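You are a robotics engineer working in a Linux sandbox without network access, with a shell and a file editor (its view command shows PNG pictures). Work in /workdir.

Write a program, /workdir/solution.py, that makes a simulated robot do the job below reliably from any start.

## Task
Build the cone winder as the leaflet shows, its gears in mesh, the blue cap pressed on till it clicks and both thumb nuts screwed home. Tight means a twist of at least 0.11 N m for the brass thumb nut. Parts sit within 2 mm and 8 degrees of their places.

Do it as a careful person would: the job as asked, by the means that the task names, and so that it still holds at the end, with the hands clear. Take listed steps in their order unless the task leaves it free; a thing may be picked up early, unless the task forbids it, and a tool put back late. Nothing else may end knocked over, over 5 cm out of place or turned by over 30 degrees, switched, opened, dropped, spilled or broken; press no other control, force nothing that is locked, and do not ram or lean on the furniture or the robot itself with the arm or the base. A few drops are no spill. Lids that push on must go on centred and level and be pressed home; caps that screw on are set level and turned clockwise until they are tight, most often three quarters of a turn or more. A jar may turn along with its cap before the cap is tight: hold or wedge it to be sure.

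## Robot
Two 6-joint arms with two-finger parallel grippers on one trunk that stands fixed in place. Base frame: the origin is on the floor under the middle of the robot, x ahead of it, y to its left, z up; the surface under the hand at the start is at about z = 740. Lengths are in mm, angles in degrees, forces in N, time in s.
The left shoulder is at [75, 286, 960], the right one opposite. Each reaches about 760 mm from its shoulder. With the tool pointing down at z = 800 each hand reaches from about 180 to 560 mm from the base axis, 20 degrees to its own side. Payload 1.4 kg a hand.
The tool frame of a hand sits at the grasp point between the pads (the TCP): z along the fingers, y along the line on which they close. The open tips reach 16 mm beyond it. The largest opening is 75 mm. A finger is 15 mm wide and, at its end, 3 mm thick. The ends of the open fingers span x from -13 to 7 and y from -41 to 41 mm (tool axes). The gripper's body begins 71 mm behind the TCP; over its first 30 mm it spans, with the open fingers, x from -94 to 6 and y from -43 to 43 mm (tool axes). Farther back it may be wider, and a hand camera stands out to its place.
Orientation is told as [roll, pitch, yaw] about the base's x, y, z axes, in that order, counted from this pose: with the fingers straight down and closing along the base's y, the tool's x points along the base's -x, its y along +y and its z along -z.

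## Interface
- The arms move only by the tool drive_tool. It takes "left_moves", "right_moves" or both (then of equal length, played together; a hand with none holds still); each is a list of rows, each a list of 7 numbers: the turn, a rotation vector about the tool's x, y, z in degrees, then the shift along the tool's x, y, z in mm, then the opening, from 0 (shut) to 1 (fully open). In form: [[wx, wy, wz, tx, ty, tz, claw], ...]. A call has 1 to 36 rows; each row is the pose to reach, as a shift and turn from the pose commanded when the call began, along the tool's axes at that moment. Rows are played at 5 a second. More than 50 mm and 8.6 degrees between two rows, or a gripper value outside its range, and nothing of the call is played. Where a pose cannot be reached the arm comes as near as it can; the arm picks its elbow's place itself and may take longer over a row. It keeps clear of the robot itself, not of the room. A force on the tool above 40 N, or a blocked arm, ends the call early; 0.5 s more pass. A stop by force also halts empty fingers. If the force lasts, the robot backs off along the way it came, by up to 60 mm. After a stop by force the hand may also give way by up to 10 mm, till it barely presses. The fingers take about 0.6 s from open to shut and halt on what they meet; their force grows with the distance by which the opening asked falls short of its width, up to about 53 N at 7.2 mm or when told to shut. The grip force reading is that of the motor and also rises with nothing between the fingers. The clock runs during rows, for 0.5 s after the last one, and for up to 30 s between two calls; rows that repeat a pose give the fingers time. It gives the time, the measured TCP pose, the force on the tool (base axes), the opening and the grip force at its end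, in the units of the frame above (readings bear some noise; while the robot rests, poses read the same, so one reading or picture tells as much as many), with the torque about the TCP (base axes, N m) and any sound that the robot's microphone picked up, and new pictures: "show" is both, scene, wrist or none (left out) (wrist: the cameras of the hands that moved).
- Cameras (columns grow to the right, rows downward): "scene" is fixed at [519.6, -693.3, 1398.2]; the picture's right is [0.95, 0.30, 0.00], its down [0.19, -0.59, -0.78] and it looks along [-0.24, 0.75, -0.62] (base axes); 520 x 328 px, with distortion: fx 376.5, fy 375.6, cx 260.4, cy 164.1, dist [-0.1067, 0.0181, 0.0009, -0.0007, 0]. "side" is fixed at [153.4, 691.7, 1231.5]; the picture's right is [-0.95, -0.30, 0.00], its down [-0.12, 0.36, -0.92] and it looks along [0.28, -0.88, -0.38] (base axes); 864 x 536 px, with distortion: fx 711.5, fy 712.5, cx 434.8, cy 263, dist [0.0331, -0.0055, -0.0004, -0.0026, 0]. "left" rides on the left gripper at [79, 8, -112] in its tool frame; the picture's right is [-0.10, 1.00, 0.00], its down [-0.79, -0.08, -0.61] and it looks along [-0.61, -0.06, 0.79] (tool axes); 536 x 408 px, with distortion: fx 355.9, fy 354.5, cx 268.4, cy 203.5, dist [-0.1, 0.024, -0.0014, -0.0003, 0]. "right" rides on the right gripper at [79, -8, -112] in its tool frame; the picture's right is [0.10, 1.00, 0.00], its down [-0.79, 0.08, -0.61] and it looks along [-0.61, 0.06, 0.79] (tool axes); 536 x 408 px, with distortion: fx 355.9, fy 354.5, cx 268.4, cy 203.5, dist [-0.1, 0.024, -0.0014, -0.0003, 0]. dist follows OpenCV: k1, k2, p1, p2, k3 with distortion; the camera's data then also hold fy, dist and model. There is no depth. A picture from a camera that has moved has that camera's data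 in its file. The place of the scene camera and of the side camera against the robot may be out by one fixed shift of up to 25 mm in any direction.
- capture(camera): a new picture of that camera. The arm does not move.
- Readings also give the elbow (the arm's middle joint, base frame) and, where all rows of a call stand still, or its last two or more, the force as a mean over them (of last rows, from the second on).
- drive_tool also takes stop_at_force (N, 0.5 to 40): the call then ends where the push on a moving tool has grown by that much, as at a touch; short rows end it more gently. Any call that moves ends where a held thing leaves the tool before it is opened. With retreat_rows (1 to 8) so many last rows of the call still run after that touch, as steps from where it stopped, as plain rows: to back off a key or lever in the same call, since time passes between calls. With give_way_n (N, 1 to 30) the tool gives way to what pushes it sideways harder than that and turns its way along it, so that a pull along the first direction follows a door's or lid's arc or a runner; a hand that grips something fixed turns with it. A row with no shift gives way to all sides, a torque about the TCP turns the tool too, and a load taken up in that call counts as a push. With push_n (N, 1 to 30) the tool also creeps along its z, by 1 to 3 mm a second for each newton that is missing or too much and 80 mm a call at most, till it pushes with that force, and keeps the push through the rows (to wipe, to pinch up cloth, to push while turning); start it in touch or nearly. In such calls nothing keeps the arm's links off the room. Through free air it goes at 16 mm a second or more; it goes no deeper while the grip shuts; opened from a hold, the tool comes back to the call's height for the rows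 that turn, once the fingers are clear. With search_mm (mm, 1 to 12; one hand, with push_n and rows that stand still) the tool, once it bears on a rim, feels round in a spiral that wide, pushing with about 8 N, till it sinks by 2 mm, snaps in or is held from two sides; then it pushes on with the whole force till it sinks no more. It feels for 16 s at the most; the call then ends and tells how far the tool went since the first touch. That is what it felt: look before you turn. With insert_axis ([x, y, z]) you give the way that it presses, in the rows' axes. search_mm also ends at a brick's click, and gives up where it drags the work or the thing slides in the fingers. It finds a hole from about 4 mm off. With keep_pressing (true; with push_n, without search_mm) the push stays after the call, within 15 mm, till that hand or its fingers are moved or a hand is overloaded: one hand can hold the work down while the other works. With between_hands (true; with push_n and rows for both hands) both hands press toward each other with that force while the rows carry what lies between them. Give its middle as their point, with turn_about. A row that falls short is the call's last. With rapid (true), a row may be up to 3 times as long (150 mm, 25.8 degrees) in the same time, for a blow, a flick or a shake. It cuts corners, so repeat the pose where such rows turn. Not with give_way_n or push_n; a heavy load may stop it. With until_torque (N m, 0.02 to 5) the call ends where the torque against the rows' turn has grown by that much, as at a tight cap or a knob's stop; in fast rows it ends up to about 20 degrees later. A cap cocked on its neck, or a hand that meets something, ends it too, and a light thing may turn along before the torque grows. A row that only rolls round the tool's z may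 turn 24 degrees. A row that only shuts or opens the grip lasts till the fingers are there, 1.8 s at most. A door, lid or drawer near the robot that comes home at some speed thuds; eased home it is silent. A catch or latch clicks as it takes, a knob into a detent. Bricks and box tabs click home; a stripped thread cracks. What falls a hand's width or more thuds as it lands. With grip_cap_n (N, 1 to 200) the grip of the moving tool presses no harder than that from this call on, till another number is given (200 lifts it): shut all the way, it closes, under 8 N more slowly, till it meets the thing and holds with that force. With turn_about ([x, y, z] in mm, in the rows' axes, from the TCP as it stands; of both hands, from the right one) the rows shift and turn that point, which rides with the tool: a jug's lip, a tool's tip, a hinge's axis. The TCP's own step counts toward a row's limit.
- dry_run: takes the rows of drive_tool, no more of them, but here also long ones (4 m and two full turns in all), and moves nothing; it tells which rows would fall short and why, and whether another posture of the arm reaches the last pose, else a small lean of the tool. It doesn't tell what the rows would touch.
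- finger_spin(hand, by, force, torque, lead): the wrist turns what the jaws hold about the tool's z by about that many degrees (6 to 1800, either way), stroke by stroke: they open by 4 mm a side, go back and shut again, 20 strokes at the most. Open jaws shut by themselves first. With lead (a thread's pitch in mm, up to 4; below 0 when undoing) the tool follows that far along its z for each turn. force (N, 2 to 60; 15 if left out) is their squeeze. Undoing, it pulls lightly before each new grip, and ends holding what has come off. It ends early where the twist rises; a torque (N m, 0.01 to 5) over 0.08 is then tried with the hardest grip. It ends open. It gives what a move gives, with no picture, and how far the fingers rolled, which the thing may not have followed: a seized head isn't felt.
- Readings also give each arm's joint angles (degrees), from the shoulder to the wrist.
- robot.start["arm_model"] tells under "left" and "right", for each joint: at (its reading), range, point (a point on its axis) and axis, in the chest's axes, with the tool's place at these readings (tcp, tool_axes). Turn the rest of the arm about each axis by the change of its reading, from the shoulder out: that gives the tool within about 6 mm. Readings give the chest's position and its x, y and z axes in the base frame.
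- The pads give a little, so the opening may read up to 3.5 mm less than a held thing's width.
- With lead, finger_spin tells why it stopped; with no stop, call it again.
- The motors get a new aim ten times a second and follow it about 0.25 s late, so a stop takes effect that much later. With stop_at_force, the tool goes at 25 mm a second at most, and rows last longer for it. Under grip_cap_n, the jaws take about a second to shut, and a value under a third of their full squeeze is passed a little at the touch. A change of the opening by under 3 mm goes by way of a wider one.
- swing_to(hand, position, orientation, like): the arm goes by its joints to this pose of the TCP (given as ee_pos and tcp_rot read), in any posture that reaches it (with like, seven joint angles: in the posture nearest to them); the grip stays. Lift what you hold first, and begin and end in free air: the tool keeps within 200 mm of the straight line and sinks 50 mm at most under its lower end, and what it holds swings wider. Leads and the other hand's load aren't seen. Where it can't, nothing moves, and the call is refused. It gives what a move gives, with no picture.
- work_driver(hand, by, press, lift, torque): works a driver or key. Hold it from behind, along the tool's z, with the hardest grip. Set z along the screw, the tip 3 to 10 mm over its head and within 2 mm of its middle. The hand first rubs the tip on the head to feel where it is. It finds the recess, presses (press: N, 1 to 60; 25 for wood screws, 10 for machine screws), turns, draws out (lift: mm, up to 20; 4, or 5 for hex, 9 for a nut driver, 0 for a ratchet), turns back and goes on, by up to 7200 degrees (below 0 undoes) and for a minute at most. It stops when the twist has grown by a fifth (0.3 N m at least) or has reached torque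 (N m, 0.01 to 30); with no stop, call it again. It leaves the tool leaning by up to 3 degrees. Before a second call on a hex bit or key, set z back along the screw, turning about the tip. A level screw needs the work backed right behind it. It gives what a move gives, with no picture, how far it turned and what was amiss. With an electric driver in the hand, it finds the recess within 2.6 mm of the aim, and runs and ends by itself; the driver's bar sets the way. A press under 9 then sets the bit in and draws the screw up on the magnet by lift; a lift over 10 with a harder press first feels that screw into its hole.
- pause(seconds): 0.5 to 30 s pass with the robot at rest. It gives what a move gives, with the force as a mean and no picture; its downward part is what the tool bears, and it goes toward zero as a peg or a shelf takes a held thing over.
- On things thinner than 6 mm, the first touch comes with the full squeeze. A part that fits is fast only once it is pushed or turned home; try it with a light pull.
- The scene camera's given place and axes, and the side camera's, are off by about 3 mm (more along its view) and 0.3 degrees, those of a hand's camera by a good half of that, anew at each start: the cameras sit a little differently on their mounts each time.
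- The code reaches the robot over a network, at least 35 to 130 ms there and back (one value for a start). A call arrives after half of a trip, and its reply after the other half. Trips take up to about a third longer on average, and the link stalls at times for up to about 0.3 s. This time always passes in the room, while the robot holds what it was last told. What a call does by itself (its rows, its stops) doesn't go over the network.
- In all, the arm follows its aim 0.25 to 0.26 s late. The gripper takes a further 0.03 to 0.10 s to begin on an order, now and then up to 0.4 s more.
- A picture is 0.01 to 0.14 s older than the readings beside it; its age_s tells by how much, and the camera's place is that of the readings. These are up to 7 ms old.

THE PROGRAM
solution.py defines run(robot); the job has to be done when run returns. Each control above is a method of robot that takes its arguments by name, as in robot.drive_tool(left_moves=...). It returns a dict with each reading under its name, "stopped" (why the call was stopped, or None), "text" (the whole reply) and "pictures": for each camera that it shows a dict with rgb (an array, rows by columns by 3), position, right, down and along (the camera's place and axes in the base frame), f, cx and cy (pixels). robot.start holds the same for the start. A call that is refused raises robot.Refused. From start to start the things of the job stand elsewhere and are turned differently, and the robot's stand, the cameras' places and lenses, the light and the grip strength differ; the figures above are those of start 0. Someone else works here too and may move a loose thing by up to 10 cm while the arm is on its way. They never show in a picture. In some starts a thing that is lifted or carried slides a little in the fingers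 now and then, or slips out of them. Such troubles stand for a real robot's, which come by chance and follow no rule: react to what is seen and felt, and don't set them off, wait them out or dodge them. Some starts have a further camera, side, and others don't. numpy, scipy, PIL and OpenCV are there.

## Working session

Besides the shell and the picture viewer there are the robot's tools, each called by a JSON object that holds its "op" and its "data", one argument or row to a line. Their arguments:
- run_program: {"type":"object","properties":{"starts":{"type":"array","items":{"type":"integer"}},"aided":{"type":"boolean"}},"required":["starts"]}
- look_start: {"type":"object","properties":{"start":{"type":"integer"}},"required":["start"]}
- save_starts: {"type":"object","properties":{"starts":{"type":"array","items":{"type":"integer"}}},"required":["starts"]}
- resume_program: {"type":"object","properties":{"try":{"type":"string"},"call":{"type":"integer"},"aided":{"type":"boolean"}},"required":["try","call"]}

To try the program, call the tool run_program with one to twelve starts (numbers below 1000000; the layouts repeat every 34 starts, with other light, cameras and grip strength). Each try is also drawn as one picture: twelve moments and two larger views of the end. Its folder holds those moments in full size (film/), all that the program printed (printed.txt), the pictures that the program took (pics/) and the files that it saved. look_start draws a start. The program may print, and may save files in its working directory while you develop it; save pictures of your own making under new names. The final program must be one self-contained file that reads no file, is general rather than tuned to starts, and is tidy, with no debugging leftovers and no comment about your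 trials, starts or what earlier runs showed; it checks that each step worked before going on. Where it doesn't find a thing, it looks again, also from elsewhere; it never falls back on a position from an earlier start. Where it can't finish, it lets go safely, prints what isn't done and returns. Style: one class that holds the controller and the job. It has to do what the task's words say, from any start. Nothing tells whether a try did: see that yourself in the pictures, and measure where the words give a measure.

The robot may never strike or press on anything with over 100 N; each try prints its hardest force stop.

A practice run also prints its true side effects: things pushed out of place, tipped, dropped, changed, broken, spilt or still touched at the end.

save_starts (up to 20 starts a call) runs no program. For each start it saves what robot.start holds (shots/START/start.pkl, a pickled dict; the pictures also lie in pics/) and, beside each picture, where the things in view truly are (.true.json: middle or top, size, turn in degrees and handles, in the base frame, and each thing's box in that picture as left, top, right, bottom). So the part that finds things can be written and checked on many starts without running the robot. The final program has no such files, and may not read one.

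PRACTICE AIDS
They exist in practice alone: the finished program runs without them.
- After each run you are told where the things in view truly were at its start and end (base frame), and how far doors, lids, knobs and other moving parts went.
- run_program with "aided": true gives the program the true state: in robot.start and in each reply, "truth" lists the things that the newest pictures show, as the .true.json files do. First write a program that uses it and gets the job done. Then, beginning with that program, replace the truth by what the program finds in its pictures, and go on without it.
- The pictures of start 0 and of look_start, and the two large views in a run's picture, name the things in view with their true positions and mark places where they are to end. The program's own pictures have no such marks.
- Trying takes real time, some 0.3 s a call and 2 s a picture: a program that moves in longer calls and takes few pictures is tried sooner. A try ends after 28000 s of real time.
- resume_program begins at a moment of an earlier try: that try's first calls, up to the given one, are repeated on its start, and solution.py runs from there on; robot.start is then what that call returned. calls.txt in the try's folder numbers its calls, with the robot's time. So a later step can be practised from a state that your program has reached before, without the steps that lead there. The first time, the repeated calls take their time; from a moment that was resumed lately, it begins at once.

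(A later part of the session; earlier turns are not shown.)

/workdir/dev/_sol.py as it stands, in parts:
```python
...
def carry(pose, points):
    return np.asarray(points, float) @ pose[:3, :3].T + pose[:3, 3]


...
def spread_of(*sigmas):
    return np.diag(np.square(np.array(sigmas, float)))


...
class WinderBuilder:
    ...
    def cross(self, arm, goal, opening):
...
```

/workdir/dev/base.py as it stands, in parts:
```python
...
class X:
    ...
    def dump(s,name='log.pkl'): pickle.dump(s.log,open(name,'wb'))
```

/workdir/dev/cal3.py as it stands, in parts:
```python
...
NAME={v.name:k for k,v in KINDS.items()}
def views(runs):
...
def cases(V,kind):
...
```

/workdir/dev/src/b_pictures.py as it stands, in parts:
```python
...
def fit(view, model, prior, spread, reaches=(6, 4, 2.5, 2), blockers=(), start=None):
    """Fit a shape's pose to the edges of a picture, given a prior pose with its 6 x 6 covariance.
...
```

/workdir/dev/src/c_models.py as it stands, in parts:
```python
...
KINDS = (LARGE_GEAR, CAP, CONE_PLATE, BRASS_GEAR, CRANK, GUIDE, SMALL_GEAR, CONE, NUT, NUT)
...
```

```bash
cd /workdir/dev; cat brief.py; python brief.py 023; cat cal3.py; cat sheet.py; cat lib.py
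```

```text
import sys,glob,re
n=sys.argv[1] if len(sys.argv)>1 else sorted(glob.glob('/workdir/runs/[0-9]*'))[-1].split('/')[-1][:3]
for d in sorted(glob.glob('/workdir/runs/%s_*'%n)):
    try: L=open(d+'/log.txt').read().split('\n')
    except OSError: continue
    out=[]; extra=[]
    for l in L:
        m=re.match(r'\[(\d+) (\d+)/(\d+)\] (.*)',l)
        if not m:
            if l.strip(): extra.append(l[:150])
            continue
        t=m.group(4); T=m.group(2),m.group(3)
        if t.startswith('STEP'): out.append(t[5:].replace('nut over the ','n.').replace(' gear','').replace('cone plate','plate').replace('blue ','').replace('yarn ','')+':')
        elif t.startswith('plan'): out[-1]+=re.search(r' (left|right) ',t).group(1)[0]+t.split()[-4][:-3]+' '
        elif t.startswith('  hole'): out[-1]+='x'
        elif t.startswith('  rubbed'): out[-1]+='o'
        elif t.startswith('seated'): out[-1]+=' (%s %s)'%(re.search(r' 0(\.\d\d)',t).group(1),re.search(r'\[(.*?)\]',t).group(1).split()[2])
        elif t.startswith(('TROUBLE','FAILED','set down')) or 'ROBOT' in t and 'snap' not in t and 'torque' not in t: extra.append('    '+l[:130])
    print(d.split('/')[-1],'/'.join(T),' '.join(out)); print('\n'.join(extra[:14])) if extra else 0
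023_start36 441/723 small:r30 x (.56 0.7) brass:r40  (.10 3.)r40 x (.63 0.7) large:l40 x (.69 -0.3) crank:l35 xxx (.23 -0.4) (.38 0.5) cap:r30 x (.54 -1.2) plate:r30 x (.55 -0.3) cone:r25 x (.56 0.9) n.crank:r30 x (.55 0.5) n.cone:r30 r30 x (.58 -0.) guide:r0 xx (.54 2.8)r35 x (.55 0.8)
    [36 81/230] TROUBLE the brass gear isn't where it was
    [136 215/414] TROUBLE the crank doesn't sit on its seat
    [279 406/678] TROUBLE the yarn guide doesn't sit on its seat
023_start39 460/753 small:r15 x (.63 1.8) brass:r10 x (.68 1.6) large:l20 l20 x (.71 1.) crank:l15 xxx (.36 1.5) cap:r15 x (.49 0.3) plate:r25 xo (.65 0.5) cone:r15 x (.63 1.1) n.crank:l20 x (.62 0.9) n.cone:r15 x (.61 1.) guide:r0 r0 xx (.55 2.9)r30 x (.45 0.8)
    [150 241/446]   ROBOT ['heard: pop']
    [248 385/652] TROUBLE the yarn guide slid in the fingers
    [248 385/652] set down [ 271.3 -195.3] 0.00
    [277 425/707] TROUBLE the yarn guide doesn't sit on its seat
023_start40 692/1053 small:r15 r15 xx (.59 2.5)r45 x (.52 0.2) brass:r10 x (.60 1.7) large:l15 x (.73 1.5) crank:l10 x (.35 1.2) (.42 1.4) cap:l35 xxxxxxxx (.56 -1.3) plate:r25 x (.57 0.8) cone:r15 x (.59 2.2) n.crank:l15 x (.60 1.1) n.cone:r15 x (.60 1.) guide:r0 xx (.44 5.9)r0 xxxx (.45 6.2)r0 r0 x (.45 3.1)r0 x (.50 3.3)r0 xxxxx (.47 3.5)r0 x (.45 3.4)r0 
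    [24 64/212] TROUBLE the small gear can't be made out in the fingers
    [24 64/212] set down [ 456. -181.] 3.50
    [57 109/281] TROUBLE the small gear doesn't sit on its seat
    [162 250/478] TROUBLE the crank doesn't sit on its seat
    [336 481/789] TROUBLE the yarn guide doesn't sit on its seat
    [377 529/850] TROUBLE the yarn guide doesn't sit on its seat
    [388 541/865] TROUBLE the yarn guide slid in the fingers
    [388 541/865] set down [ 431. -181.] 2.07
    [413 572/902] TROUBLE the yarn guide doesn't sit on its seat
    [438 601/939] TROUBLE the yarn guide doesn't sit on its seat
    [483 652/1004] TROUBLE the yarn guide doesn't sit on its seat
    [506 679/1038] TROUBLE the yarn guide doesn't sit on its seat
    [517 692/1053] TROUBLE the yarn guide slid in the fingers
    [517 692/1053] FAILED yarn guide the yarn guide slid in the fingers
023_start41 871/1207 small:r15 x (.64 2.3)r45 x (.58 0.4) brass:r10 x (.62 2.9)r10 x (.70 1.6) large:l15 x (.73 0.8) crank:l10 xx (.32 0.4) (.47 1.4) cap:r15 x (.25 3.9) (.26 7.2) (.33 3.5) (.33 4.) (.31 3.5) (.34 3.9) (.38 -1.9) plate:r25 xx (.56 0.6) cone:r15 x (.59 1.) n.crank:l10 x (.69 1.9) n.cone:r15 x (.64 0.3) guide:r0 x (.50 2.5)r0 x (.49 2.4)r0 x (.52 2.4)r0 x (.50 2.5)r0 x (.52 2.6)r0 x (.51 2.5)r0 x (.53 2.4)r0 x (.51 2.6)
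    [35 79/220] TROUBLE the small gear doesn't sit on its seat
    [81 144/308] TROUBLE the brass gear doesn't sit on its seat
    [163 242/445] TROUBLE the crank doesn't sit on its seat
    [193 285/500] TROUBLE the blue cap doesn't sit on its seat
    [222 332/552] TROUBLE the blue cap wasn't found
    [252 381/608] TROUBLE the blue cap wasn't found
    [282 430/663] TROUBLE the blue cap wasn't found
    [312 479/715] TROUBLE the blue cap wasn't found
    [342 529/768] TROUBLE the blue cap wasn't found
    [459 689/974] TROUBLE the yarn guide doesn't sit on its seat
    [482 715/1004] TROUBLE the yarn guide doesn't sit on its seat
    [505 741/1039] TROUBLE the yarn guide doesn't sit on its seat
    [528 767/1073] TROUBLE the yarn guide doesn't sit on its seat
    [551 793/1105] TROUBLE the yarn guide doesn't sit on its seat
023_start42 735/965 small:r15 x (.66 2.3)r45 x (.61 0.4) brass:r10 x (.62 2.6)r10 x (.62 2.6)r10 x (.63 1.6) large:l15 x (.73 1.2) crank:l10 x (.29 0.9) (.42 1.1) cap:r10 x (.30 0.9) (.29 3.4) (.29 3.9)r40  (.24 4.1) (.31 -1.9) (.30 -1.9) (.31 -1.8) (.28 4.)
    [48 110/249] TROUBLE the small gear doesn't sit on its seat
    [98 185/347] TROUBLE the brass gear doesn't sit on its seat
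    [121 213/386] TROUBLE the brass gear doesn't sit on its seat
    [196 314/516] TROUBLE the crank doesn't sit on its seat
    [227 363/573] TROUBLE the blue cap doesn't sit on its seat
    [256 411/629] TROUBLE the blue cap wasn't found
    [289 473/695] TROUBLE the blue cap isn't where it was
    [290 475/697]   ROBOT ["right hand out of reach, approached as far as the arm can: row 1 (row 1: the arm can't take that pose from
    [318 523/749] TROUBLE the blue cap wasn't found
    [348 576/803] TROUBLE the blue cap wasn't found
    [378 629/855] TROUBLE the blue cap wasn't found
    [408 682/910] TROUBLE the blue cap wasn't found
    [438 735/965] TROUBLE the blue cap wasn't found
    [438 735/965] FAILED blue cap the blue cap wasn't found
023_start43 509/739 small:r15 x (.59 1.1) brass: (.10 2.4) (.10 7.3) (.13 10.4) (.13 10.3) (.12 10.) (.14 10.3) (.13 10.1) (.13 10.2)
    [50 112/253]   ROBOT ['stopped in row 6 (right hand): the arm was blocked (hand on something outside); the commanded pose is now t
    [50 112/253] TROUBLE the right hand was held up
    [79 164/321] TROUBLE the brass gear wasn't found
    [109 221/392] TROUBLE the brass gear wasn't found
    [139 279/463] TROUBLE the brass gear wasn't found
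    [169 337/529] TROUBLE the brass gear wasn't found
    [199 395/603] TROUBLE the brass gear wasn't found
    [229 452/672] TROUBLE the brass gear wasn't found
    [259 509/739] TROUBLE the brass gear wasn't found
    [259 509/739] FAILED brass gear the brass gear wasn't found
023_start44 489/779 small:r30 x (.60 0.8) brass:r40 x (.64 0.7) large:l35 x (.68 0.7) crank:l30  (.22 4.)l30 xx (.34 0.9) (.37 1.8) cap:r35 r35 xo (.54 -1.3) plate:r30 xo (.56 -0.1) cone:r30 x (.67 1.) n.crank:l35 x (.60 -0.2) n.cone:r30 x (.60 -0.3) guide:r30 xxxxxx (.63 0.4)
    [104 185/374] TROUBLE the crank isn't where it was
    [143 244/452] TROUBLE the crank doesn't sit on its seat
023_start45 579/873 small:r15 x (.52 1.1) brass:r10  (.09 -0.6)r5 x (.58 1.2) large:l25 x (.74 0.8) crank:l20 xx (.35 1.8) (.36 0.8) cap:r5 x (.42 1.2) plate:r25 x (.52 0.1) cone:r5 x (.59 2.2)r10 x (.56 1.) n.crank:r15 x (.56 1.1) n.cone:r10 x (.64 0.8) guide:r0 x (.47 3.1)r0 r0 x (.47 2.4)r0 r0 x (.47 2.9)r0 r0 x (.46 0.4)
    [33 84/227] TROUBLE the brass gear isn't where it was
    [127 220/413] TROUBLE the crank doesn't sit on its seat
    [199 325/548] TROUBLE the cone doesn't sit on its seat
    [280 440/708] TROUBLE the yarn guide doesn't sit on its seat
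    [291 453/725] TROUBLE the yarn guide slid in the fingers
    [291 453/726] set down [ 377.7 -176.8] 1.72
    [315 485/765] TROUBLE the yarn guide doesn't sit on its seat
    [327 501/783] TROUBLE the yarn guide slid in the fingers
    [327 501/783] set down [ 377.7 -176.8] 1.74
    [353 535/822] TROUBLE the yarn guide doesn't sit on its seat
    [364 548/838] TROUBLE the yarn guide slid in the fingers
    [364 548/838] set down [ 377.7 -176.8] 1.72
023_start46 663/1016 small:r25 x (.60 1.1) brass:r40 x (.65 0.7) large:l25 x (.68 1.) crank:l15 xxx (.36 -0.3) cap:l35 xxxxxxxxxxxxr35 xx (.61 -1.4) plate:r30 x (.63 -0.1) cone:r25 x (.64 1.7) n.crank:l25 x (.51 0.2) n.cone:r25 x (.61 0.1) guide:r0 x (.57 2.9)r0 x (.54 3.3)r0 x (.56 3.)r0 x (.55 3.)r0 x (.55 3.)r0 x (.55 2.9)r0 r0 x (.57 3.)
    [204 286/511] TROUBLE the blue cap didn't find its place
    [204 286/511] set down [434.7 -46.2] 5.54
    [350 483/788] TROUBLE the yarn guide doesn't sit on its seat
    [373 509/823] TROUBLE the yarn guide doesn't sit on its seat
    [396 536/856] TROUBLE the yarn guide doesn't sit on its seat
    [419 562/890] TROUBLE the yarn guide doesn't sit on its seat
    [445 591/925] TROUBLE the yarn guide doesn't sit on its seat
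    [468 617/957] TROUBLE the yarn guide doesn't sit on its seat
    [480 631/973] TROUBLE the yarn guide slid in the fingers
    [480 631/974] set down [ 434.7 -121.2] 1.89
    [505 663/1016] TROUBLE the yarn guide doesn't sit on its seat
    [505 663/1016] FAILED yarn guide the yarn guide doesn't sit on its seat
023_start47 539/869 small:r20 x (.64 1.) brass:r10 x (.67 1.2) large:l15 x (.72 0.7) crank:l10  (.18 10.3)l5 x (.48 0.6) cap:r10 r10 r10 r10 r15 x (.47 -0.6) plate:r25 x (.59 0.3) cone:r20 x (.61 1.2) n.crank:l15 x (.62 0.5) n.cone:r15 x (.69 0.8) guide:r0 x (.56 2.8)r0 xxx (.58 3.)r0 x (.58 0.8)
    [95 167/358] TROUBLE the crank isn't where it was
    [141 241/455] TROUBLE the blue cap isn't between the fingers
    [149 251/467] TROUBLE the blue cap isn't between the fingers
    [163 265/486] TROUBLE the blue cap slid in the fingers
    [163 265/486] set down [263.  120.5] 0.74
    [179 282/511] TROUBLE the blue cap slid in the fingers
    [179 282/511] set down [288.  120.5] 0.90
    [317 474/786] TROUBLE the yarn guide doesn't sit on its seat
    [350 512/836] TROUBLE the yarn guide doesn't sit on its seat
023_start48 578/898 small:r15  (.12 7.8)r15 x (.67 2.) brass:r10 x (.66 1.7) large:l15 l15 xxo (.71 1.3) crank:l10 x (.36 1.6) cap:r10 x (.59 0.4) plate:r25 x (.60 0.3) cone:r15 x (.68 1.2) n.crank:l15 x (.55 0.3) n.cone:r15 x (.61 -0.3) guide:r0 x (.57 3.1)r0 x (.59 2.9)r0 x (.59 3.)r0 x (.60 3.1)r0 x (.59 3.1)r0 x (.60 2.8)r0 x (.59 3.2)r0 x (.59 3.1)
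    [13 49/147] TROUBLE the small gear isn't where it was
    [259 394/661] TROUBLE the yarn guide doesn't sit on its seat
    [282 420/696] TROUBLE the yarn guide doesn't sit on its seat
    [305 446/732] TROUBLE the yarn guide doesn't sit on its seat
    [328 473/766] TROUBLE the yarn guide doesn't sit on its seat
    [351 499/800] TROUBLE the yarn guide doesn't sit on its seat
    [374 525/833] TROUBLE the yarn guide doesn't sit on its seat
    [397 552/865] TROUBLE the yarn guide doesn't sit on its seat
    [420 578/898] TROUBLE the yarn guide doesn't sit on its seat
    [420 578/898] FAILED yarn guide the yarn guide doesn't sit on its seat
023_start49 539/863 small:r25 x (.59 0.9) brass:r15 r15 l35 l35 x (.65 1.1) large:l25 l25 x (.71 1.) crank:l15  (.17 4.1)l20 xxxxx (.34 1.7) (.28 0.8)l20  (.28 0.9)l25  (.27 0.7)r40 r40 r40 r40 
    [48 92/239] TROUBLE the brass gear slid in the fingers
    [48 92/239] set down [ 543.4 -192.9] 0.00
    [64 112/277] TROUBLE the brass gear can't be made out in the fingers
    [64 112/277] set down [392.4 -27.4] 4.01
    [121 195/391]   ROBOT ['stopped in row 5 (left hand): the held thing left the tool; the commanded pose is now the measured one']
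    [121 195/391] TROUBLE the left hand was held up
    [127 207/405] TROUBLE the crank isn't where it was
    [184 291/524] TROUBLE the crank doesn't sit on its seat
    [216 375/648] TROUBLE the crank isn't where it was
    [246 451/755] TROUBLE the crank isn't where it was
    [276 527/851] TROUBLE no hand can take the crank to its place
    [278 532/857] TROUBLE no hand can take the crank to its place
    [280 536/860] TROUBLE no hand can take the crank to its place
    [282 539/863] TROUBLE no hand can take the crank to its place
"""Shape calibration against logged views with truth."""
from lib import *
import glob,sys
ORIGIN={s:(465,-27) for s in range(34)}
ORIGIN.update({2:(565,-127),**{s:(565,-27) for s in (4,10,24,25)},**{s:(515,-27) for s in (12,15,29)},**{s:(515,-77) for s in (19,23,30)},**{s:(465,-77) for s in (11,16,26)}})
NAME={v.name:k for k,v in KINDS.items()}
def views(runs):
    for d in runs:
        s=int(d.split('start')[1])%34
        L=pickle.load(open('/workdir/runs/%s/log.pkl'%d,'rb'))[1]
        for r in pickle.load(open('/workdir/runs/%s/views.pkl'%d,'rb')):
            if not r['on_base']: continue
            if 'call' in r: r['smooth']=make_view(L[r['call']][2]['pictures'][r['side']],None).smooth
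            v=Record(smooth=r['smooth'].astype(np.float32),lens=r['lens'],eye=r['eye'],blockers=r['blockers'],tones=None,ridges=None,r=r,run=d)
            v.shift=np.r_[r['base'][:2,3]-ORIGIN[s],0]
            yield v
def cases(V,kind):
    out=[]
    for v in V:
        r=v.r
        known=[p for n,p in r['parts'] if n==kind.name and p is not None]
        if r['held'] and r['held'][0]==kind.name: known=[r['held'][1]]+known
        for t in r['truth']:
            if t['name']!=NAME[kind.name]: continue
            c=np.array(t['centre'],float)+v.shift
            pose=upright(c,t['yaw']+(10 if kind is BRASS_GEAR else 0))
            mid={'crank':(-24.3,0,26.3)}.get(kind.name,(0,0,(t['size'][2]-.5)/2))
            near=[p for p in known if np.linalg.norm(carry(p,mid)-c)<8]
            if t['tilt']>0 and near: pose=frame(c,near[0][:3,:3])
            elif t['tilt']>0: continue
            pose=pose@frame(-np.array(mid))
            if t['tilt']==0: pose[2,3]=t['foot_top_z'][0]
            if np.linalg.norm(pose[:3,3]-v.eye[:3,3])>260: continue
            others=[h for n,p in r['parts'] if p is not None and n!=kind.name and not (r['held'] and r['held'][0]==n) for h in placed(KINDS[NAME[n]].model.hulls,p)]+placed(BASE.model.hulls,r['base'])
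            if r['held'] and r['held'][0]!=kind.name: others+=placed(KINDS[NAME[r['held'][0]]].model.hulls,r['held'][1])
            if sight(v,kind.model,pose,others).share>.35: out.append([v,pose,pose.copy(),others,t['tilt']])
    return out
def calibrate(C,mk,g,show=12):
    keys=list(g); n=len(keys); g0=dict(g); g=dict(g)
    for rng in (5,4,4,3,3,2,2,2):
        H=np.zeros((n+6*len(C),)*2); b=np.zeros(len(H)); H[:n,:n]=np.eye(n)*.5; b[:n]=[.5*(g0[k]-g[k]) for k in keys]
        for i,(v,pose,po,others,tilt) in enumerate(C):
            s=sight(v,mk(g),po,others); sh,me=find_edges(v,s,rng); J=[]
            for k in keys:
                gg=dict(g); gg[k]+=1e-4; s2=sight(v,mk(gg),po,others)
                J.append(((s2.pixels-s.pixels)*s.normals).sum(1)/1e-4 if len(s2.pixels)==len(s.pixels) else 0*sh)
            for k in range(6): J.append(((project(v,carry(nudge(po,np.eye(6)[k]*.01),s.local))-s.pixels)*s.normals).sum(1)/.01)
            J=np.clip(np.array(J).T,-10,10); w=me*s.weight/(1+(sh/(rng/3))**2)**2; ix=np.r_[:n,n+6*i:n+6*i+6]
            H[np.ix_(ix,ix)]+=J.T@(J*w[:,None]); b[ix]+=J.T@(w*sh)
            W=1/np.array([.7,.7,.5,.2+tilt/2,.2+tilt/2,1.5])**2; H[ix[n:],ix[n:]]+=W; b[ix[n:]]+=W*offset(po,pose)
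        x=np.linalg.solve(H,b)
        for k,dd in zip(keys,x): g[k]+=dd
        for i in range(len(C)): C[i][2]=nudge(C[i][2],x[n+6*i:][:6])
    print({k:round(float(v),2) for k,v in g.items()})
    report(C,mk(g),show); return g
def report(C,model,show=12):
    ims=[]
    for v,pose,po,others,tilt in C:
        f=fit(v,model,po,spread_of(3,3,3,.3+tilt/2,.3+tilt/2,2),(3,2,2),others)
        print('  ',v.run,v.r['n'],v.r['side'][0],'d%.0f'%np.linalg.norm(pose[:3,3]-v.eye[:3,3]),offset(pose,po)[:3],'free',offset(pose,f.pose),'%.2f'%f.support)
        im=canvas(v,4); px=dots(im,v,model,po,4,others); c=(px.min(0)+px.max(0))/2*4; sz=int(max(np.ptp(px,axis=0).max()*4+60,300))
        ims.append(np.ascontiguousarray(cv2.resize(cv2.getRectSubPix(im,(sz,sz),tuple(map(float,c))),(400,400),interpolation=cv2.INTER_AREA)[::-1,::-1]))
    k=max(1,-(-len(ims)//show)); save('a.png',tile(ims[::k],4))
import cv2,numpy as np,sys
d=sys.argv[1]; ks=[int(k) for k in sys.argv[2].split(',')]; y0,y1,x0,x1=[int(v) for v in sys.argv[3].split(',')] if len(sys.argv)>3 else (300,816,330,750)
z=float(sys.argv[4]) if len(sys.argv)>4 else 1
ims=[]
for k in ks:
    im=cv2.resize(cv2.imread('/workdir/runs/%s/v%03d.jpg'%(d,k))[y0:y1,x0:x1],None,fx=z,fy=z,interpolation=cv2.INTER_AREA); cv2.putText(im,str(k),(3,20),0,.7,(0,0,255),2); ims.append(im)
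n=max(1,min(len(ims),1750//ims[0].shape[1]))
while len(ims)%n: ims.append(ims[0]*0)
cv2.imwrite('/workdir/view/t.png',np.vstack([np.hstack(ims[i:i+n]) for i in range(0,len(ims),n)]))
import build,numpy as np
open('/workdir/dev/_sol.py','w').write(build.source())
from _sol import *
from common import load,truth,save,tile,camR,pickle
from base import rpy
np.set_printoptions(precision=2,suppress=True,linewidth=170)
KINDS={'small gear wheel':SMALL_GEAR,'brass gear wheel':BRASS_GEAR,'large gear wheel':LARGE_GEAR,'crank handle':CRANK,'cone plate':CONE_PLATE,'blue cap':CAP,'winding cone':CONE,'brass thumb nut':NUT,'yarn guide':GUIDE}
def truepose(t):
    p=upright(np.r_[t['centre'][:2],t['foot_top_z'][0]],t['yaw']+(10 if t['name'][:7]=='brass g' else 0))
    return p@frame((24,0,0)) if t['name']=='crank handle' else p
def canvas(view,z=2):
    im=cv2.resize(view.smooth,None,fx=z,fy=z,interpolation=cv2.INTER_CUBIC); return np.clip(255*(np.maximum(im,0)/255.)**.75,0,255).astype(np.uint8)
def dots(im,view,model,pose,z=2,blockers=(),col=(0,255,255)):
    px=sight(view,model,pose,blockers).pixels
    for u in px: cv2.circle(im,tuple(np.int32(np.round((u+.5)*z-.5))),1 if z>2 else 0,col,-1)
    return px
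def startview(d,h):
    p=d['pictures'][h]; tool=frame(d[h+'_ee_pos'],rpy(d[h+'_tcp_rot']))
    return make_view(p,frame(p['position'],camR(p).T),placed(hand_hulls(75),tool))
```

```bash
cd /workdir/runs; for s in 41 42 39; do echo == $s; awk '/STEP blue cap/{f=1} f{print} /seated blue/{if(f){exit}}' 023_start$s/log.txt | cut -c1-210; done
```

```text
== 41
[167 246/449] STEP blue cap
[167 246/451] plan blue cap right 15.00 66.00 84.00 4.14
[170 257/461]   look 41 r [268.9 152.4 800. ] h66.2 t-15.7 base False 0.00 0 [0. 0. 0. 0. 0. 0.] sd [0.8 0.9 0.8]
[170 257/461] located 0.39 [ 3.   3.5  0.2  0.  -0.  -0. ] T275,144,747 y-116 t0 f740
[175 262/465]   look 42 r [269.7 152.7 763.3] h65.9 t-14.6 base False 0.00 0 [0. 0. 0. 0. 0. 0.] sd [0.8 0.9 0.8]
[175 262/465] at grip 0.29 [-0.4  0.4 -2.5  0.4 -0.1  0.1]
[179 265/471]   look 43 r [268.1 153.6 777.7] h66.1 t-14.7 base False 0.00 0 [0. 0. 0. 0. 0. 0.] sd [0.8 0.8 0.8]
[179 265/471] held 16.70 0.31 10.67 [-0.1 -0.3 -0.1 -0.5  0.2 -0. ] T274,145,762 y-116 t0 f755
[181 268/476]   look 44 r [464.4 -31.2 827.3] h83.2 t-15.6 base True 0.81 120 [0.3 1.1 0.7 0.3 0.1 0.1] sd [0.1 0.2 0.2]
[181 268/476] held 16.70 0.54 9.61 [ 0.4  0.1  0.2  0.5 -0.1  0. ] T471,-38,816 y-99 t2 f809
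[184 273/482]   hole 0 0 [0.8 0.9] [1.4 1.2] 4.10
[185 274/483]   lowered to 23.90 [ 1.8  1.5 15.5  0.3 -0.4  0. ] [0.4, 0.6, 9.8] 16.70
[186 276/486]   lowered to 15.90 [ 2.3  2.2 22.8  0.5 -0.6 -0.2] [1.4, 0.1, 12.5] 16.70
[187 277/489]   lowered to 7.90 [ 3.3  2.8 30.   0.6 -0.8 -0.2] [-0.4, -0.3, 15.1] 16.70
[188 280/491]   lowered to -0.10 [ 3.8  3.7 37.7  0.7 -1.1 -0.3] [0.2, 0.2, 16.5] 16.70
[189 282/495]   lowered to -10.10 [ 4.2  3.2 46.8  0.9 -1.2 -0.4] [-4.1, -1.2, 19.6] 16.70
[190 283/496]   lowered to 36.90 [ 0.2 -0.7  3.4  0.   0.   0.1] [-4.2, -2.3, 4.5] 16.70
[193 285/500]   look 45 r [460.  -32.2 815.6] h84.0 t-14.0 base True 0.81 120 [ 0.2 -0.3 -0.   0.1  0.  -0.1] sd [0.  0.2 0.1]
[193 285/500] seated blue cap 0.25 7.20 [-0.4  0.2  3.9 -0.  -0.1 18.1] T501,-60,763 y-16 t88 f750
== 42
[200 319/522] STEP blue cap
[200 319/525] plan blue cap right 10.00 78.00 54.00 3.91
[203 330/533]   look 50 r [245.7 148.5 800. ] h77.5 t-10.4 base False 0.00 0 [0. 0. 0. 0. 0. 0.] sd [0.8 0.9 0.8]
[203 330/534] located 0.33 [-0.6  5.7  0.1  0.  -0.   0. ] T253,142,747 y-100 t0 f740
[209 337/540]   look 51 r [242.4 153.7 765. ] h77.9 t-10.1 base False 0.00 0 [0. 0. 0. 0. 0. 0.] sd [0.8 0.8 0.8]
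[209 337/540] at grip 0.33 [-0.5  0.7 -4.8 -0.2 -0.1  0.1]
[213 340/546]   look 52 r [240.4 154.6 777.6] h78.2 t-10.1 base False 0.00 0 [0. 0. 0. 0. 0. 0.] sd [0.8 0.8 0.8]
[213 340/546] held 16.80 0.38 13.40 [-0.3 -0.6 -0.  -1.6  0.3  0.1] T250,143,759 y-100 t0 f753
[215 344/551]   look 53 r [458.8 -29.4 822.5] h54.2 t-12.3 base True 0.80 135 [-0.7  1.3  0.6  0.3  0.2 -0. ] sd [0.1 0.2 0.2]
[215 344/552] held 16.80 0.47 16.44 [-0.3 -0.1  0.1 -0.6  0.4  0. ] T465,-37,812 y-124 t3 f805
[218 349/557]   hole 0 0 [-1.  -0.4] [1.7 1.3] 6.55
[219 351/559]   lowered to 23.90 [ 1.6  1.6 12.7  0.2 -0.5 -0.1] [0.0, 1.5, 7.5] 16.70
[220 352/561]   lowered to 15.90 [ 1.9  1.7 20.1  0.3 -0.6 -0.1] [-0.2, 1.1, 10.6] 16.70
[221 354/563]   lowered to 7.90 [ 2.6  1.8 27.5  0.4 -0.8 -0.2] [-1.8, 0.2, 12.6] 16.70
[222 356/565]   lowered to -0.10 [ 3.5  2.7 35.1  0.6 -0.9 -0.2] [-0.9, -0.3, 16.0] 16.70
[223 359/568]   lowered to -10.10 [ 3.8  3.7 44.   1.  -1.   0.1] [-1.4, -1.2, 18.5] 16.70
[224 360/569]   lowered to 36.90 [-0.3  0.7  3.5  0.3 -0.1  0.2] [-2.5, -1.3, 0.5] 16.70
[227 363/573]   look 54 r [456.7 -32.1 812.5] h54.1 t-11.9 base True 0.83 143 [-0.3  0.   0.4  0.1  0.1  0. ] sd [0.  0.1 0.1]
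[227 363/573] seated blue cap 0.30 14.63 [  0.3   0.3   0.9  -0.    0.1 -23.8] T428,-99,763 y138 t88 f751
== 39
[126 206/400] STEP blue cap
[126 206/402] plan blue cap right 15.00 36.00 84.00 4.24
[129 215/411]   look 31 r [312.1 143.8 801.4] h35.8 t-15.5 base False 0.47 12 [ 0.7  1.9  0.1  0.1 -0.   0.1] sd [0.7 0.2 0.6]
[129 215/411] located 0.37 [ 2.6  3.6  0.1  0.  -0.   0. ] T308,146,747 y-66 t0 f740
[135 221/417]   look 32 r [313.3 148.3 763.6] h35.9 t-14.7 base False 0.17 1 [ 0.3  0.1  0.3 -0.  -0.   0. ] sd [0.8 0.8 0.6]
[135 221/417] at grip 0.31 [ 2.4  1.2 -3.   0.3 -0.2  0.1]
[139 225/422]   look 33 r [312.  152.  775.7] h36.2 t-14.7 base False 0.54 6 [ 0.6  1.4  0.   0.1 -0.   0.1] sd [0.8 0.2 0.6]
[139 225/422] held 16.60 0.31 9.67 [ 0.2 -0.2  0.3 -0.  -0.1 -0.2] T306,150,760 y-66 t0 f753
[141 229/430]   look 34 r [471.4 -40.  818. ] h83.8 t-14.3 base True 0.81 127 [-1.   0.   0.5  0.2  0.1 -0. ] sd [0.  0.2 0.1]
[141 229/430] held 16.60 0.40 4.51 [-0.2 -0.6 -0.4 -0.5  0.   0.1] T464,-39,806 y-18 t0 f799
[146 235/438]   hole 0 0 [1.3 0.2] [1.9 0.5] 4.85
[147 237/440]   lowered to 23.90 [ 2.4  1.  14.8  0.3 -0.4 -0.3] [1.7, 0.3, 7.1] 16.60
[148 238/442]   lowered to 15.90 [ 2.8  2.2 21.9  0.5 -0.6 -0.1] [-0.2, 0.6, 10.5] 16.60
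[149 240/444]   ROBOT ['heard: snap']
[149 240/444]   lowered to 7.90 [ 2.5  4.4 21.5  1.  -0.5 -0.1] [-0.1, -0.1, 9.2] 16.60
[150 241/446]   ROBOT ['heard: pop']
[150 241/446]   lowered to 36.90 [ 2.2  3.7 -3.4  1.  -0.3  0. ] [-1.3, 0.4, -1.1] 16.60
[154 245/451]   look 35 r [473.  -36.8 826.2] h83.9 t-15.6 base True 0.84 123 [ 0.5  0.6  0.3  0.1 -0.  -0. ] sd [0.  0.2 0.1]
[154 245/451] seated blue cap 0.49 13.60 [-0.3  0.1  0.3  0.  -0.  47.9] T465,-34,784 y-19 t0 f777
```

```bash
cd /workdir/dev; python sheet.py 023_start41 41,42,43,44,45 0,816,200,900 0.8; cp ../view/t.png ../view/t1.png; python sheet.py 023_start42 50,51,52,53,54 0,816,200,900 0.8; ls ../runs/023_start41 | grep -v '^v'; grep -n . ../runs/023_start41/calls.txt | sed -n 180,195p | cut -c1-200
```

```text
calls.txt
ck_blue_cap.pkl
ck_brass_gear.pkl
ck_cone.pkl
ck_cone_plate.pkl
ck_crank.pkl
ck_large_gear.pkl
ck_nut_over_the_cone.pkl
ck_nut_over_the_crank.pkl
ck_small_gear.pkl
ck_survey.pkl
film
film.png
log.pkl
log.txt
pics
printed.txt
solution.py
180:180 268.4 s drive_tool
181:181 268.4 s capture
182:182 269.7 s drive_tool
183:183 270.8 s drive_tool
184:184 272.6 s drive_tool
185:185 273.9 s drive_tool
186:186 275.5 s drive_tool
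187:187 277.4 s drive_tool
188:188 279.6 s drive_tool
189:189 282.0 s drive_tool
190:190 283.1 s drive_tool
191:191 284.1 s drive_tool
192:192 285.4 s drive_tool
193:193 285.6 s capture
194:194 286.6 s drive_tool
195:195 288.2 s drive_tool
```

View /workdir/view/t1.png

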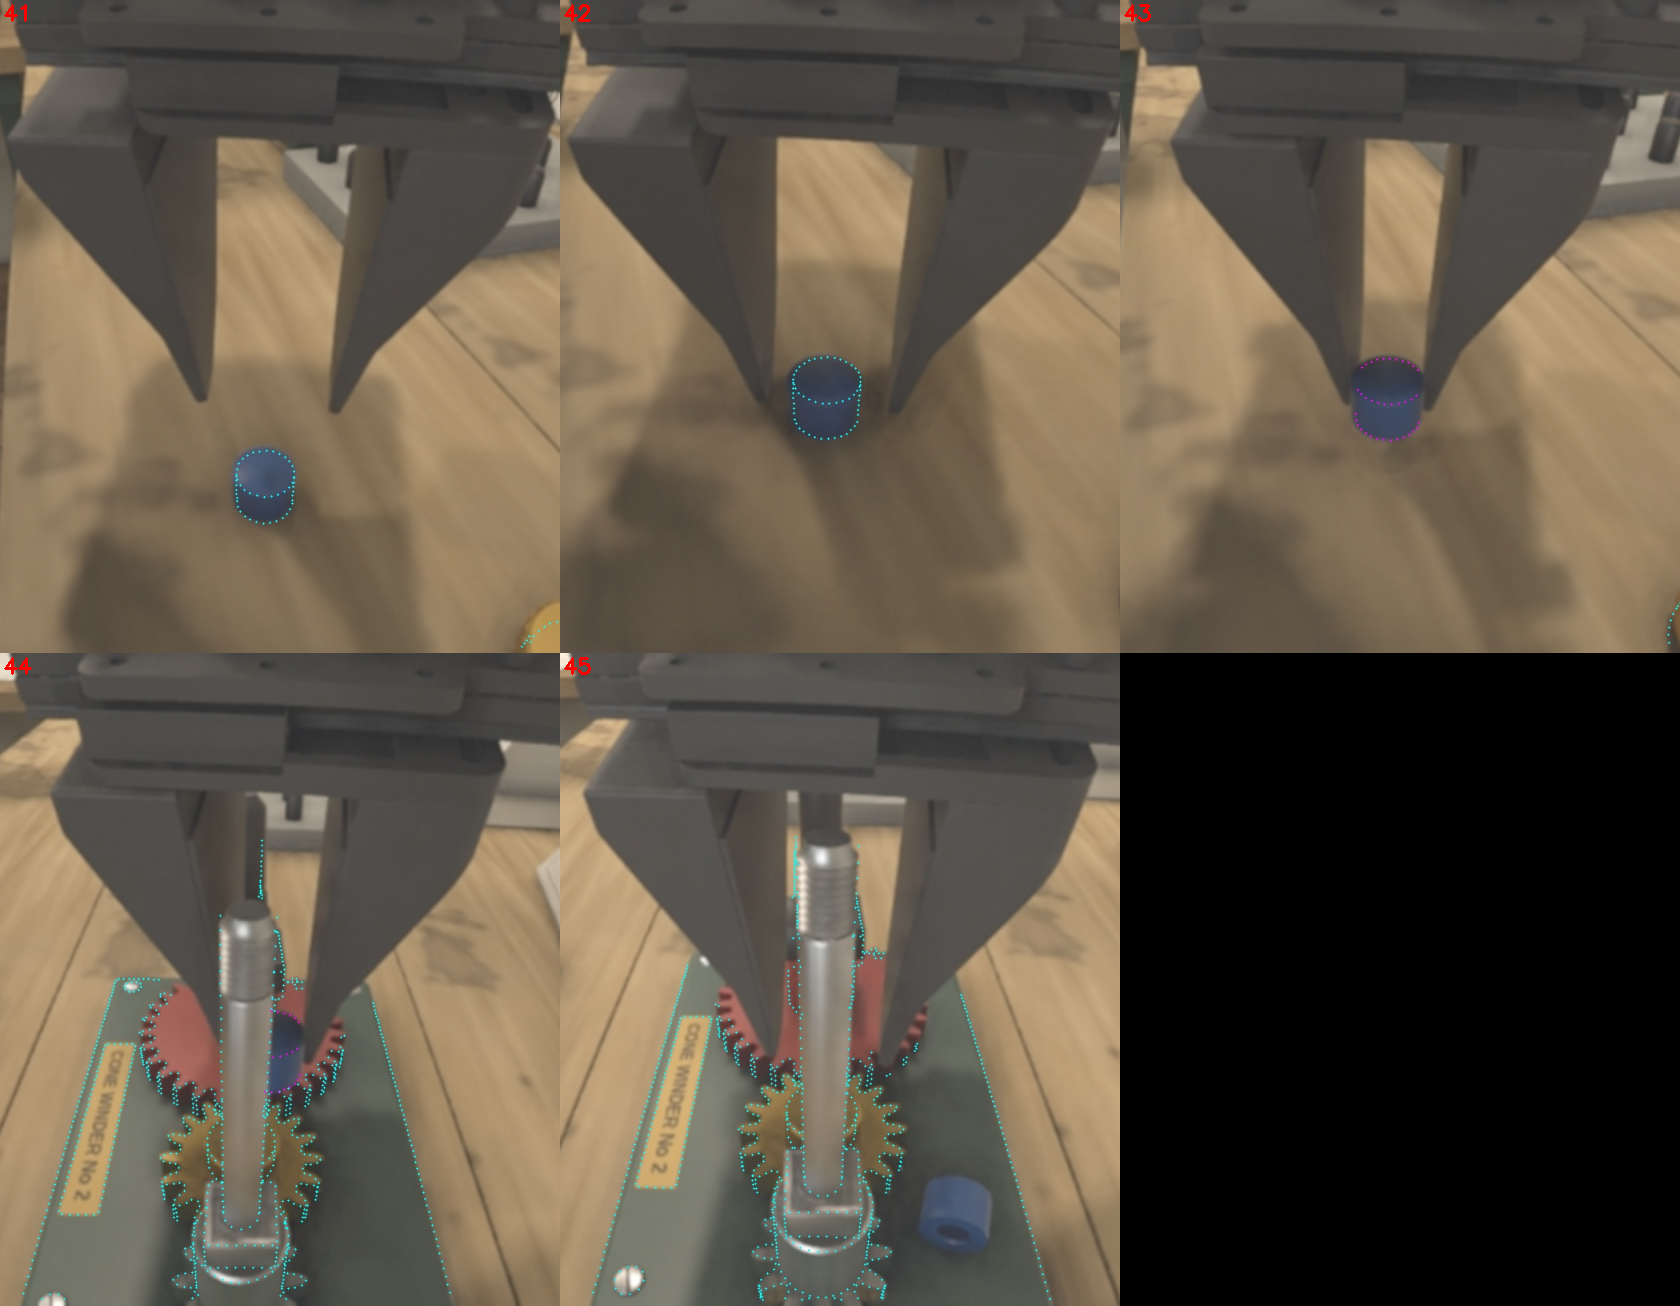

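```bash
cd /workdir; cat > solution.py <<'E'
import cv2
def run(robot):
    for cam in ('right','scene'):
        r=robot.capture(camera=cam)
        print([(t['name'],t['centre'],t['tilt'],t['foot_top_z']) for t in r['truth'] if 'cap' in t['name']])
        cv2.imwrite('c_%s.png'%cam,r['pictures'][cam]['rgb'][::-1,::-1,::-1])
E
```

```text
(no output)
```

{"op": "resume_program", "data": {
  "try": "023_start41",
  "call": 184,
  "aided": true
}}

```text
start 41: the program ran to its end; ended at 273 s after 2 calls; force stops 0; side effects: winder cap is still touched; picture: runs/024_start41/film.png
truly, at the start (base frame, mm): large gear wheel middle [495.0, 153.0, 763.0], turned -77.0 degrees; brass gear wheel middle [469.0, -256.0, 749.0], turned -97.0 degrees; small gear wheel middle [462.0, -185.0, 762.0], turned -90.0 degrees; crank handle middle [372.0, 151.0, 766.0], turned -61.0 degrees; cone plate middle [353.0, -79.0, 746.0], turned -102.0 degrees; winding cone middle [395.0, -193.0, 770.0], turned -96.0 degrees; yarn guide middle [352.0, -298.0, 787.0], turned -74.0 degrees; brass thumb nut middle [253.0, -76.0, 747.0], turned -83.0 degrees; brass thumb nut middle [326.0, 72.0, 747.0], turned -68.0 degrees; blue cap middle [275.0, 144.0, 747.0], turned -116.0 degrees; black peg middle [380.0, 265.0, 761.0], turned -90.0 degrees; black peg middle [420.0, 265.0, 761.0], turned -90.0 degrees; black peg middle [380.0, 305.0, 761.0], turned -90.0 degrees; black peg middle [460.0, 265.0, 761.0], turned -90.0 degrees; black peg middle [420.0, 305.0, 761.0], turned -90.0 degrees; black peg middle [500.0, 265.0, 761.0], turned -90.0 degrees
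truly, at the end (base frame, mm): large gear wheel middle [465.0, 26.0, 779.0], turned -90.0 degrees; brass gear wheel middle [465.0, -35.0, 765.0], turned -30.0 degrees; small gear wheel middle [465.0, -72.0, 778.0], turned -89.0 degrees; crank handle middle [465.0, 52.0, 815.0], turned -90.0 degrees; cone plate middle [353.0, -79.0, 746.0], turned -102.0 degrees; winding cone middle [395.0, -193.0, 770.0], turned -96.0 degrees; yarn guide middle [352.0, -298.0, 787.0], turned -74.0 degrees; brass thumb nut middle [253.0, -76.0, 747.0], turned -83.0 degrees; brass thumb nut middle [326.0, 72.0, 747.0], turned -68.0 degrees; blue cap middle [467.0, -38.0, 792.0], turned -98.0 degrees; black peg middle [380.0, 345.0, 761.0], turned -90.0 degrees; black peg middle [380.0, 305.0, 761.0], turned -90.0 degrees; black peg middle [420.0, 345.0, 761.0], turned -90.0 degrees; leaflet middle [719.0, -6.0, 873.0], turned -103.0 degrees; black peg middle [420.0, 305.0, 761.0], turned -90.0 degrees; black peg middle [380.0, 265.0, 761.0], turned -90.0 degrees
[('blue cap', [467.0, -38.0, 792.0], 0, [785.0, 798.0])]
[('blue cap', [467.0, -38.0, 792.0], 0, [785.0, 798.0])]
```

{"op": "resume_program", "data": {
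  "try": "023_start42",
  "call": 218,
  "aided": true
}}

```text
start 42: the program ran to its end; ended at 350 s after 2 calls; force stops 0; side effects: winder cap is still touched; picture: runs/025_start42/film.png
truly, at the start (base frame, mm): large gear wheel middle [462.0, 161.0, 763.0], turned -80.0 degrees; brass gear wheel middle [511.0, -196.0, 749.0], turned -119.0 degrees; small gear wheel middle [391.0, -182.0, 762.0], turned -85.0 degrees; crank handle middle [349.0, 192.0, 766.0], turned -100.0 degrees; cone plate middle [317.0, -42.0, 746.0], turned -74.0 degrees; winding cone middle [324.0, -201.0, 770.0], turned -98.0 degrees; yarn guide middle [432.0, -241.0, 787.0], turned -113.0 degrees; brass thumb nut middle [256.0, 57.0, 747.0], turned -60.0 degrees; brass thumb nut middle [328.0, 80.0, 747.0], turned -83.0 degrees; blue cap middle [253.0, 142.0, 747.0], turned -100.0 degrees; black peg middle [380.0, 265.0, 761.0], turned -90.0 degrees; black peg middle [420.0, 265.0, 761.0], turned -90.0 degrees; black peg middle [380.0, 305.0, 761.0], turned -90.0 degrees; black peg middle [460.0, 265.0, 761.0], turned -90.0 degrees; black peg middle [420.0, 305.0, 761.0], turned -90.0 degrees; black peg middle [380.0, 345.0, 761.0], turned -90.0 degrees
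truly, at the end (base frame, mm): large gear wheel middle [465.0, 26.0, 779.0], turned -90.0 degrees; brass gear wheel middle [465.0, -35.0, 765.0], turned -94.0 degrees; small gear wheel middle [465.0, -73.0, 778.0], turned -79.0 degrees; crank handle middle [465.0, 52.0, 815.0], turned -90.0 degrees; cone plate middle [317.0, -42.0, 746.0], turned -74.0 degrees; winding cone middle [324.0, -201.0, 770.0], turned -98.0 degrees; yarn guide middle [432.0, -241.0, 787.0], turned -113.0 degrees; brass thumb nut middle [256.0, 57.0, 747.0], turned -60.0 degrees; brass thumb nut middle [328.0, 80.0, 747.0], turned -83.0 degrees; blue cap middle [464.0, -39.0, 791.0], turned -124.0 degrees; black peg middle [380.0, 345.0, 761.0], turned -90.0 degrees; black peg middle [380.0, 305.0, 761.0], turned -90.0 degrees; black peg middle [420.0, 345.0, 761.0], turned -90.0 degrees; black peg middle [420.0, 305.0, 761.0], turned -90.0 degrees; black peg middle [380.0, 265.0, 761.0], turned -90.0 degrees; leaflet middle [709.0, -144.0, 873.0], turned -92.0 degrees
[('blue cap', [464.0, -39.0, 791.0], 4, [784.0, 799.0])]
[('blue cap', [464.0, -39.0, 791.0], 4, [784.0, 799.0])]
```

```bash
cd /workdir/dev; nproc; free -g | head -2; cat > ev1.py <<'E'
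from cal3 import *
import os
from multiprocessing import Pool
def one(d):
    V=list(views([d])); out=[]
    for kind in set(k.name for k in KINDS.values()):
        kind=KINDS[NAME[kind]]
        for v,pose,po,others,tilt in cases(V,kind):
            held=bool(v.r['held'] and v.r['held'][0]==kind.name and np.linalg.norm(v.r['held'][1][:3,3]-pose[:3,3])<12)
            state='held' if held else 'loose' if pose[2,3]<741 else 'seated'
            c=carry(pose,[0,0,kind.height/2]); ray=c-v.eye[:3,3]; dist=np.linalg.norm(ray); ray/=dist
            side=np.cross(ray,[0,0,1]); side/=np.linalg.norm(side); up=np.cross(side,ray)
            S=spread_of(1.5,1.5,1.5,.3+tilt/2,.3+tilt/2,2); S[:3,:3]+=np.outer(ray,ray)*25
            f=fit(v,kind.model,pose,S,(4,3,2,2),others)
            e=carry(f.pose,[0,0,kind.height/2])-c
            out.append((kind.name,state,d,v.r['n'],dist,np.degrees(np.arccos(-ray[2])),e@ray,e@up,e@side,f.support,f.count,np.sqrt(ray@f.spread[:3,:3]@ray),f.share,v.r['side']))
    return out
if __name__=='__main__':
    runs=sorted(d for d in os.listdir('/workdir/runs') if d[:3] in sys.argv[1:])
    R=sum(Pool(4).map(one,runs),[])
    pickle.dump(R,open('ev1.pkl','wb'))
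    for k in sorted({r[:2] for r in R}):
        a=np.array([r[4:13] for r in R if r[:2]==k and r[9]>.25])
        if len(a)<3: continue
        mad=1.48*np.median(np.abs(a-np.median(a,0)),0)
        print('%-11s %-6s n=%3d d%.0f'%(*k,len(a),np.median(a[:,0])),'ray %.1f±%.1f up %.1f±%.1f side %.1f±%.1f sup %.2f sd %.1f'%(*np.c_[np.median(a,0),mad][2:5].ravel(),*np.median(a,0)[[5,7]]))
E
export OMP_NUM_THREADS=1 OPENBLAS_NUM_THREADS=1; time python ev1.py 022 023
```

```text
2
               total        used        free      shared  buff/cache   available
Mem:               3           0           3           0           0           3
blue cap    held   n= 24 d151 ray 1.8±1.5 up -0.5±0.7 side -0.1±0.3 sup 0.69 sd 1.3
blue cap    loose  n= 23 d168 ray -1.2±3.1 up -0.8±0.4 side -0.5±0.8 sup 0.66 sd 1.4
blue cap    seated n=193 d200 ray -4.2±1.7 up -0.6±0.4 side -0.6±0.3 sup 0.67 sd 2.0
brass gear  held   n= 32 d151 ray -0.7±1.4 up 0.5±0.4 side 0.2±0.3 sup 0.56 sd 0.4
brass gear  loose  n= 56 d180 ray -0.5±0.6 up 0.5±0.4 side 0.5±0.5 sup 0.61 sd 0.6
brass gear  seated n=247 d213 ray -1.0±0.6 up 0.4±0.3 side -0.4±0.3 sup 0.64 sd 0.8
cone        held   n= 24 d134 ray -0.5±1.0 up 0.6±0.5 side -0.0±0.3 sup 0.57 sd 0.3
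cone        loose  n= 41 d143 ray -0.2±2.1 up -0.2±0.4 side 0.3±0.4 sup 0.45 sd 0.4
cone        seated n=301 d180 ray -1.1±0.8 up 0.9±0.5 side -0.2±0.3 sup 0.67 sd 0.5
cone plate  held   n= 48 d150 ray -1.0±0.9 up 0.1±0.5 side -0.0±0.4 sup 0.66 sd 0.4
cone plate  loose  n= 34 d168 ray -1.8±1.1 up -0.2±0.4 side -0.2±0.5 sup 0.56 sd 0.5
cone plate  seated n=341 d203 ray -4.1±2.1 up 0.1±0.4 side -0.2±0.4 sup 0.56 sd 0.6
crank       held   n= 66 d156 ray -2.5±0.7 up 0.2±0.4 side -0.6±0.3 sup 0.51 sd 0.3
crank       loose  n= 30 d194 ray -2.6±0.9 up -0.4±0.5 side -0.3±0.4 sup 0.59 sd 0.4
crank       seated n=169 d165 ray -2.4±2.4 up 1.4±0.7 side -0.7±0.6 sup 0.53 sd 0.9
large gear  held   n= 33 d145 ray -0.8±0.7 up 0.2±0.3 side -0.8±0.6 sup 0.67 sd 0.1
large gear  loose  n= 39 d188 ray -0.0±0.6 up -0.1±0.4 side -0.9±0.7 sup 0.65 sd 0.3
large gear  seated n=239 d192 ray -0.9±0.5 up 0.2±0.3 side -0.3±0.2 sup 0.69 sd 0.3
small gear  held   n= 50 d145 ray -1.1±0.8 up 0.4±0.6 side 0.3±0.3 sup 0.55 sd 0.4
small gear  loose  n= 38 d165 ray -1.0±0.6 up 0.1±0.2 side 0.2±0.3 sup 0.58 sd 0.5
small gear  seated n=248 d190 ray -1.9±1.0 up 0.2±0.3 side -0.0±0.4 sup 0.56 sd 0.9
thumb nut   held   n= 48 d147 ray -0.2±1.3 up 0.4±0.5 side -0.4±0.5 sup 0.66 sd 0.8
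thumb nut   loose  n=125 d181 ray 0.4±1.7 up 0.1±0.6 side -0.3±0.5 sup 0.57 sd 1.2
thumb nut   seated n=316 d147 ray -1.5±0.9 up 0.5±0.3 side 0.0±0.3 sup 0.58 sd 0.6
yarn guide  held   n=103 d147 ray -1.5±1.3 up 0.8±0.6 side -0.3±0.4 sup 0.53 sd 1.1
yarn guide  loose  n= 62 d166 ray -0.9±0.9 up 0.1±0.5 side 0.2±0.6 sup 0.64 sd 0.9
yarn guide  seated n= 74 d199 ray -2.3±1.0 up 0.7±0.3 side -0.3±0.3 sup 0.55 sd 1.6
real	0m28.607s
user	0m50.666s
sys	0m3.437s
```

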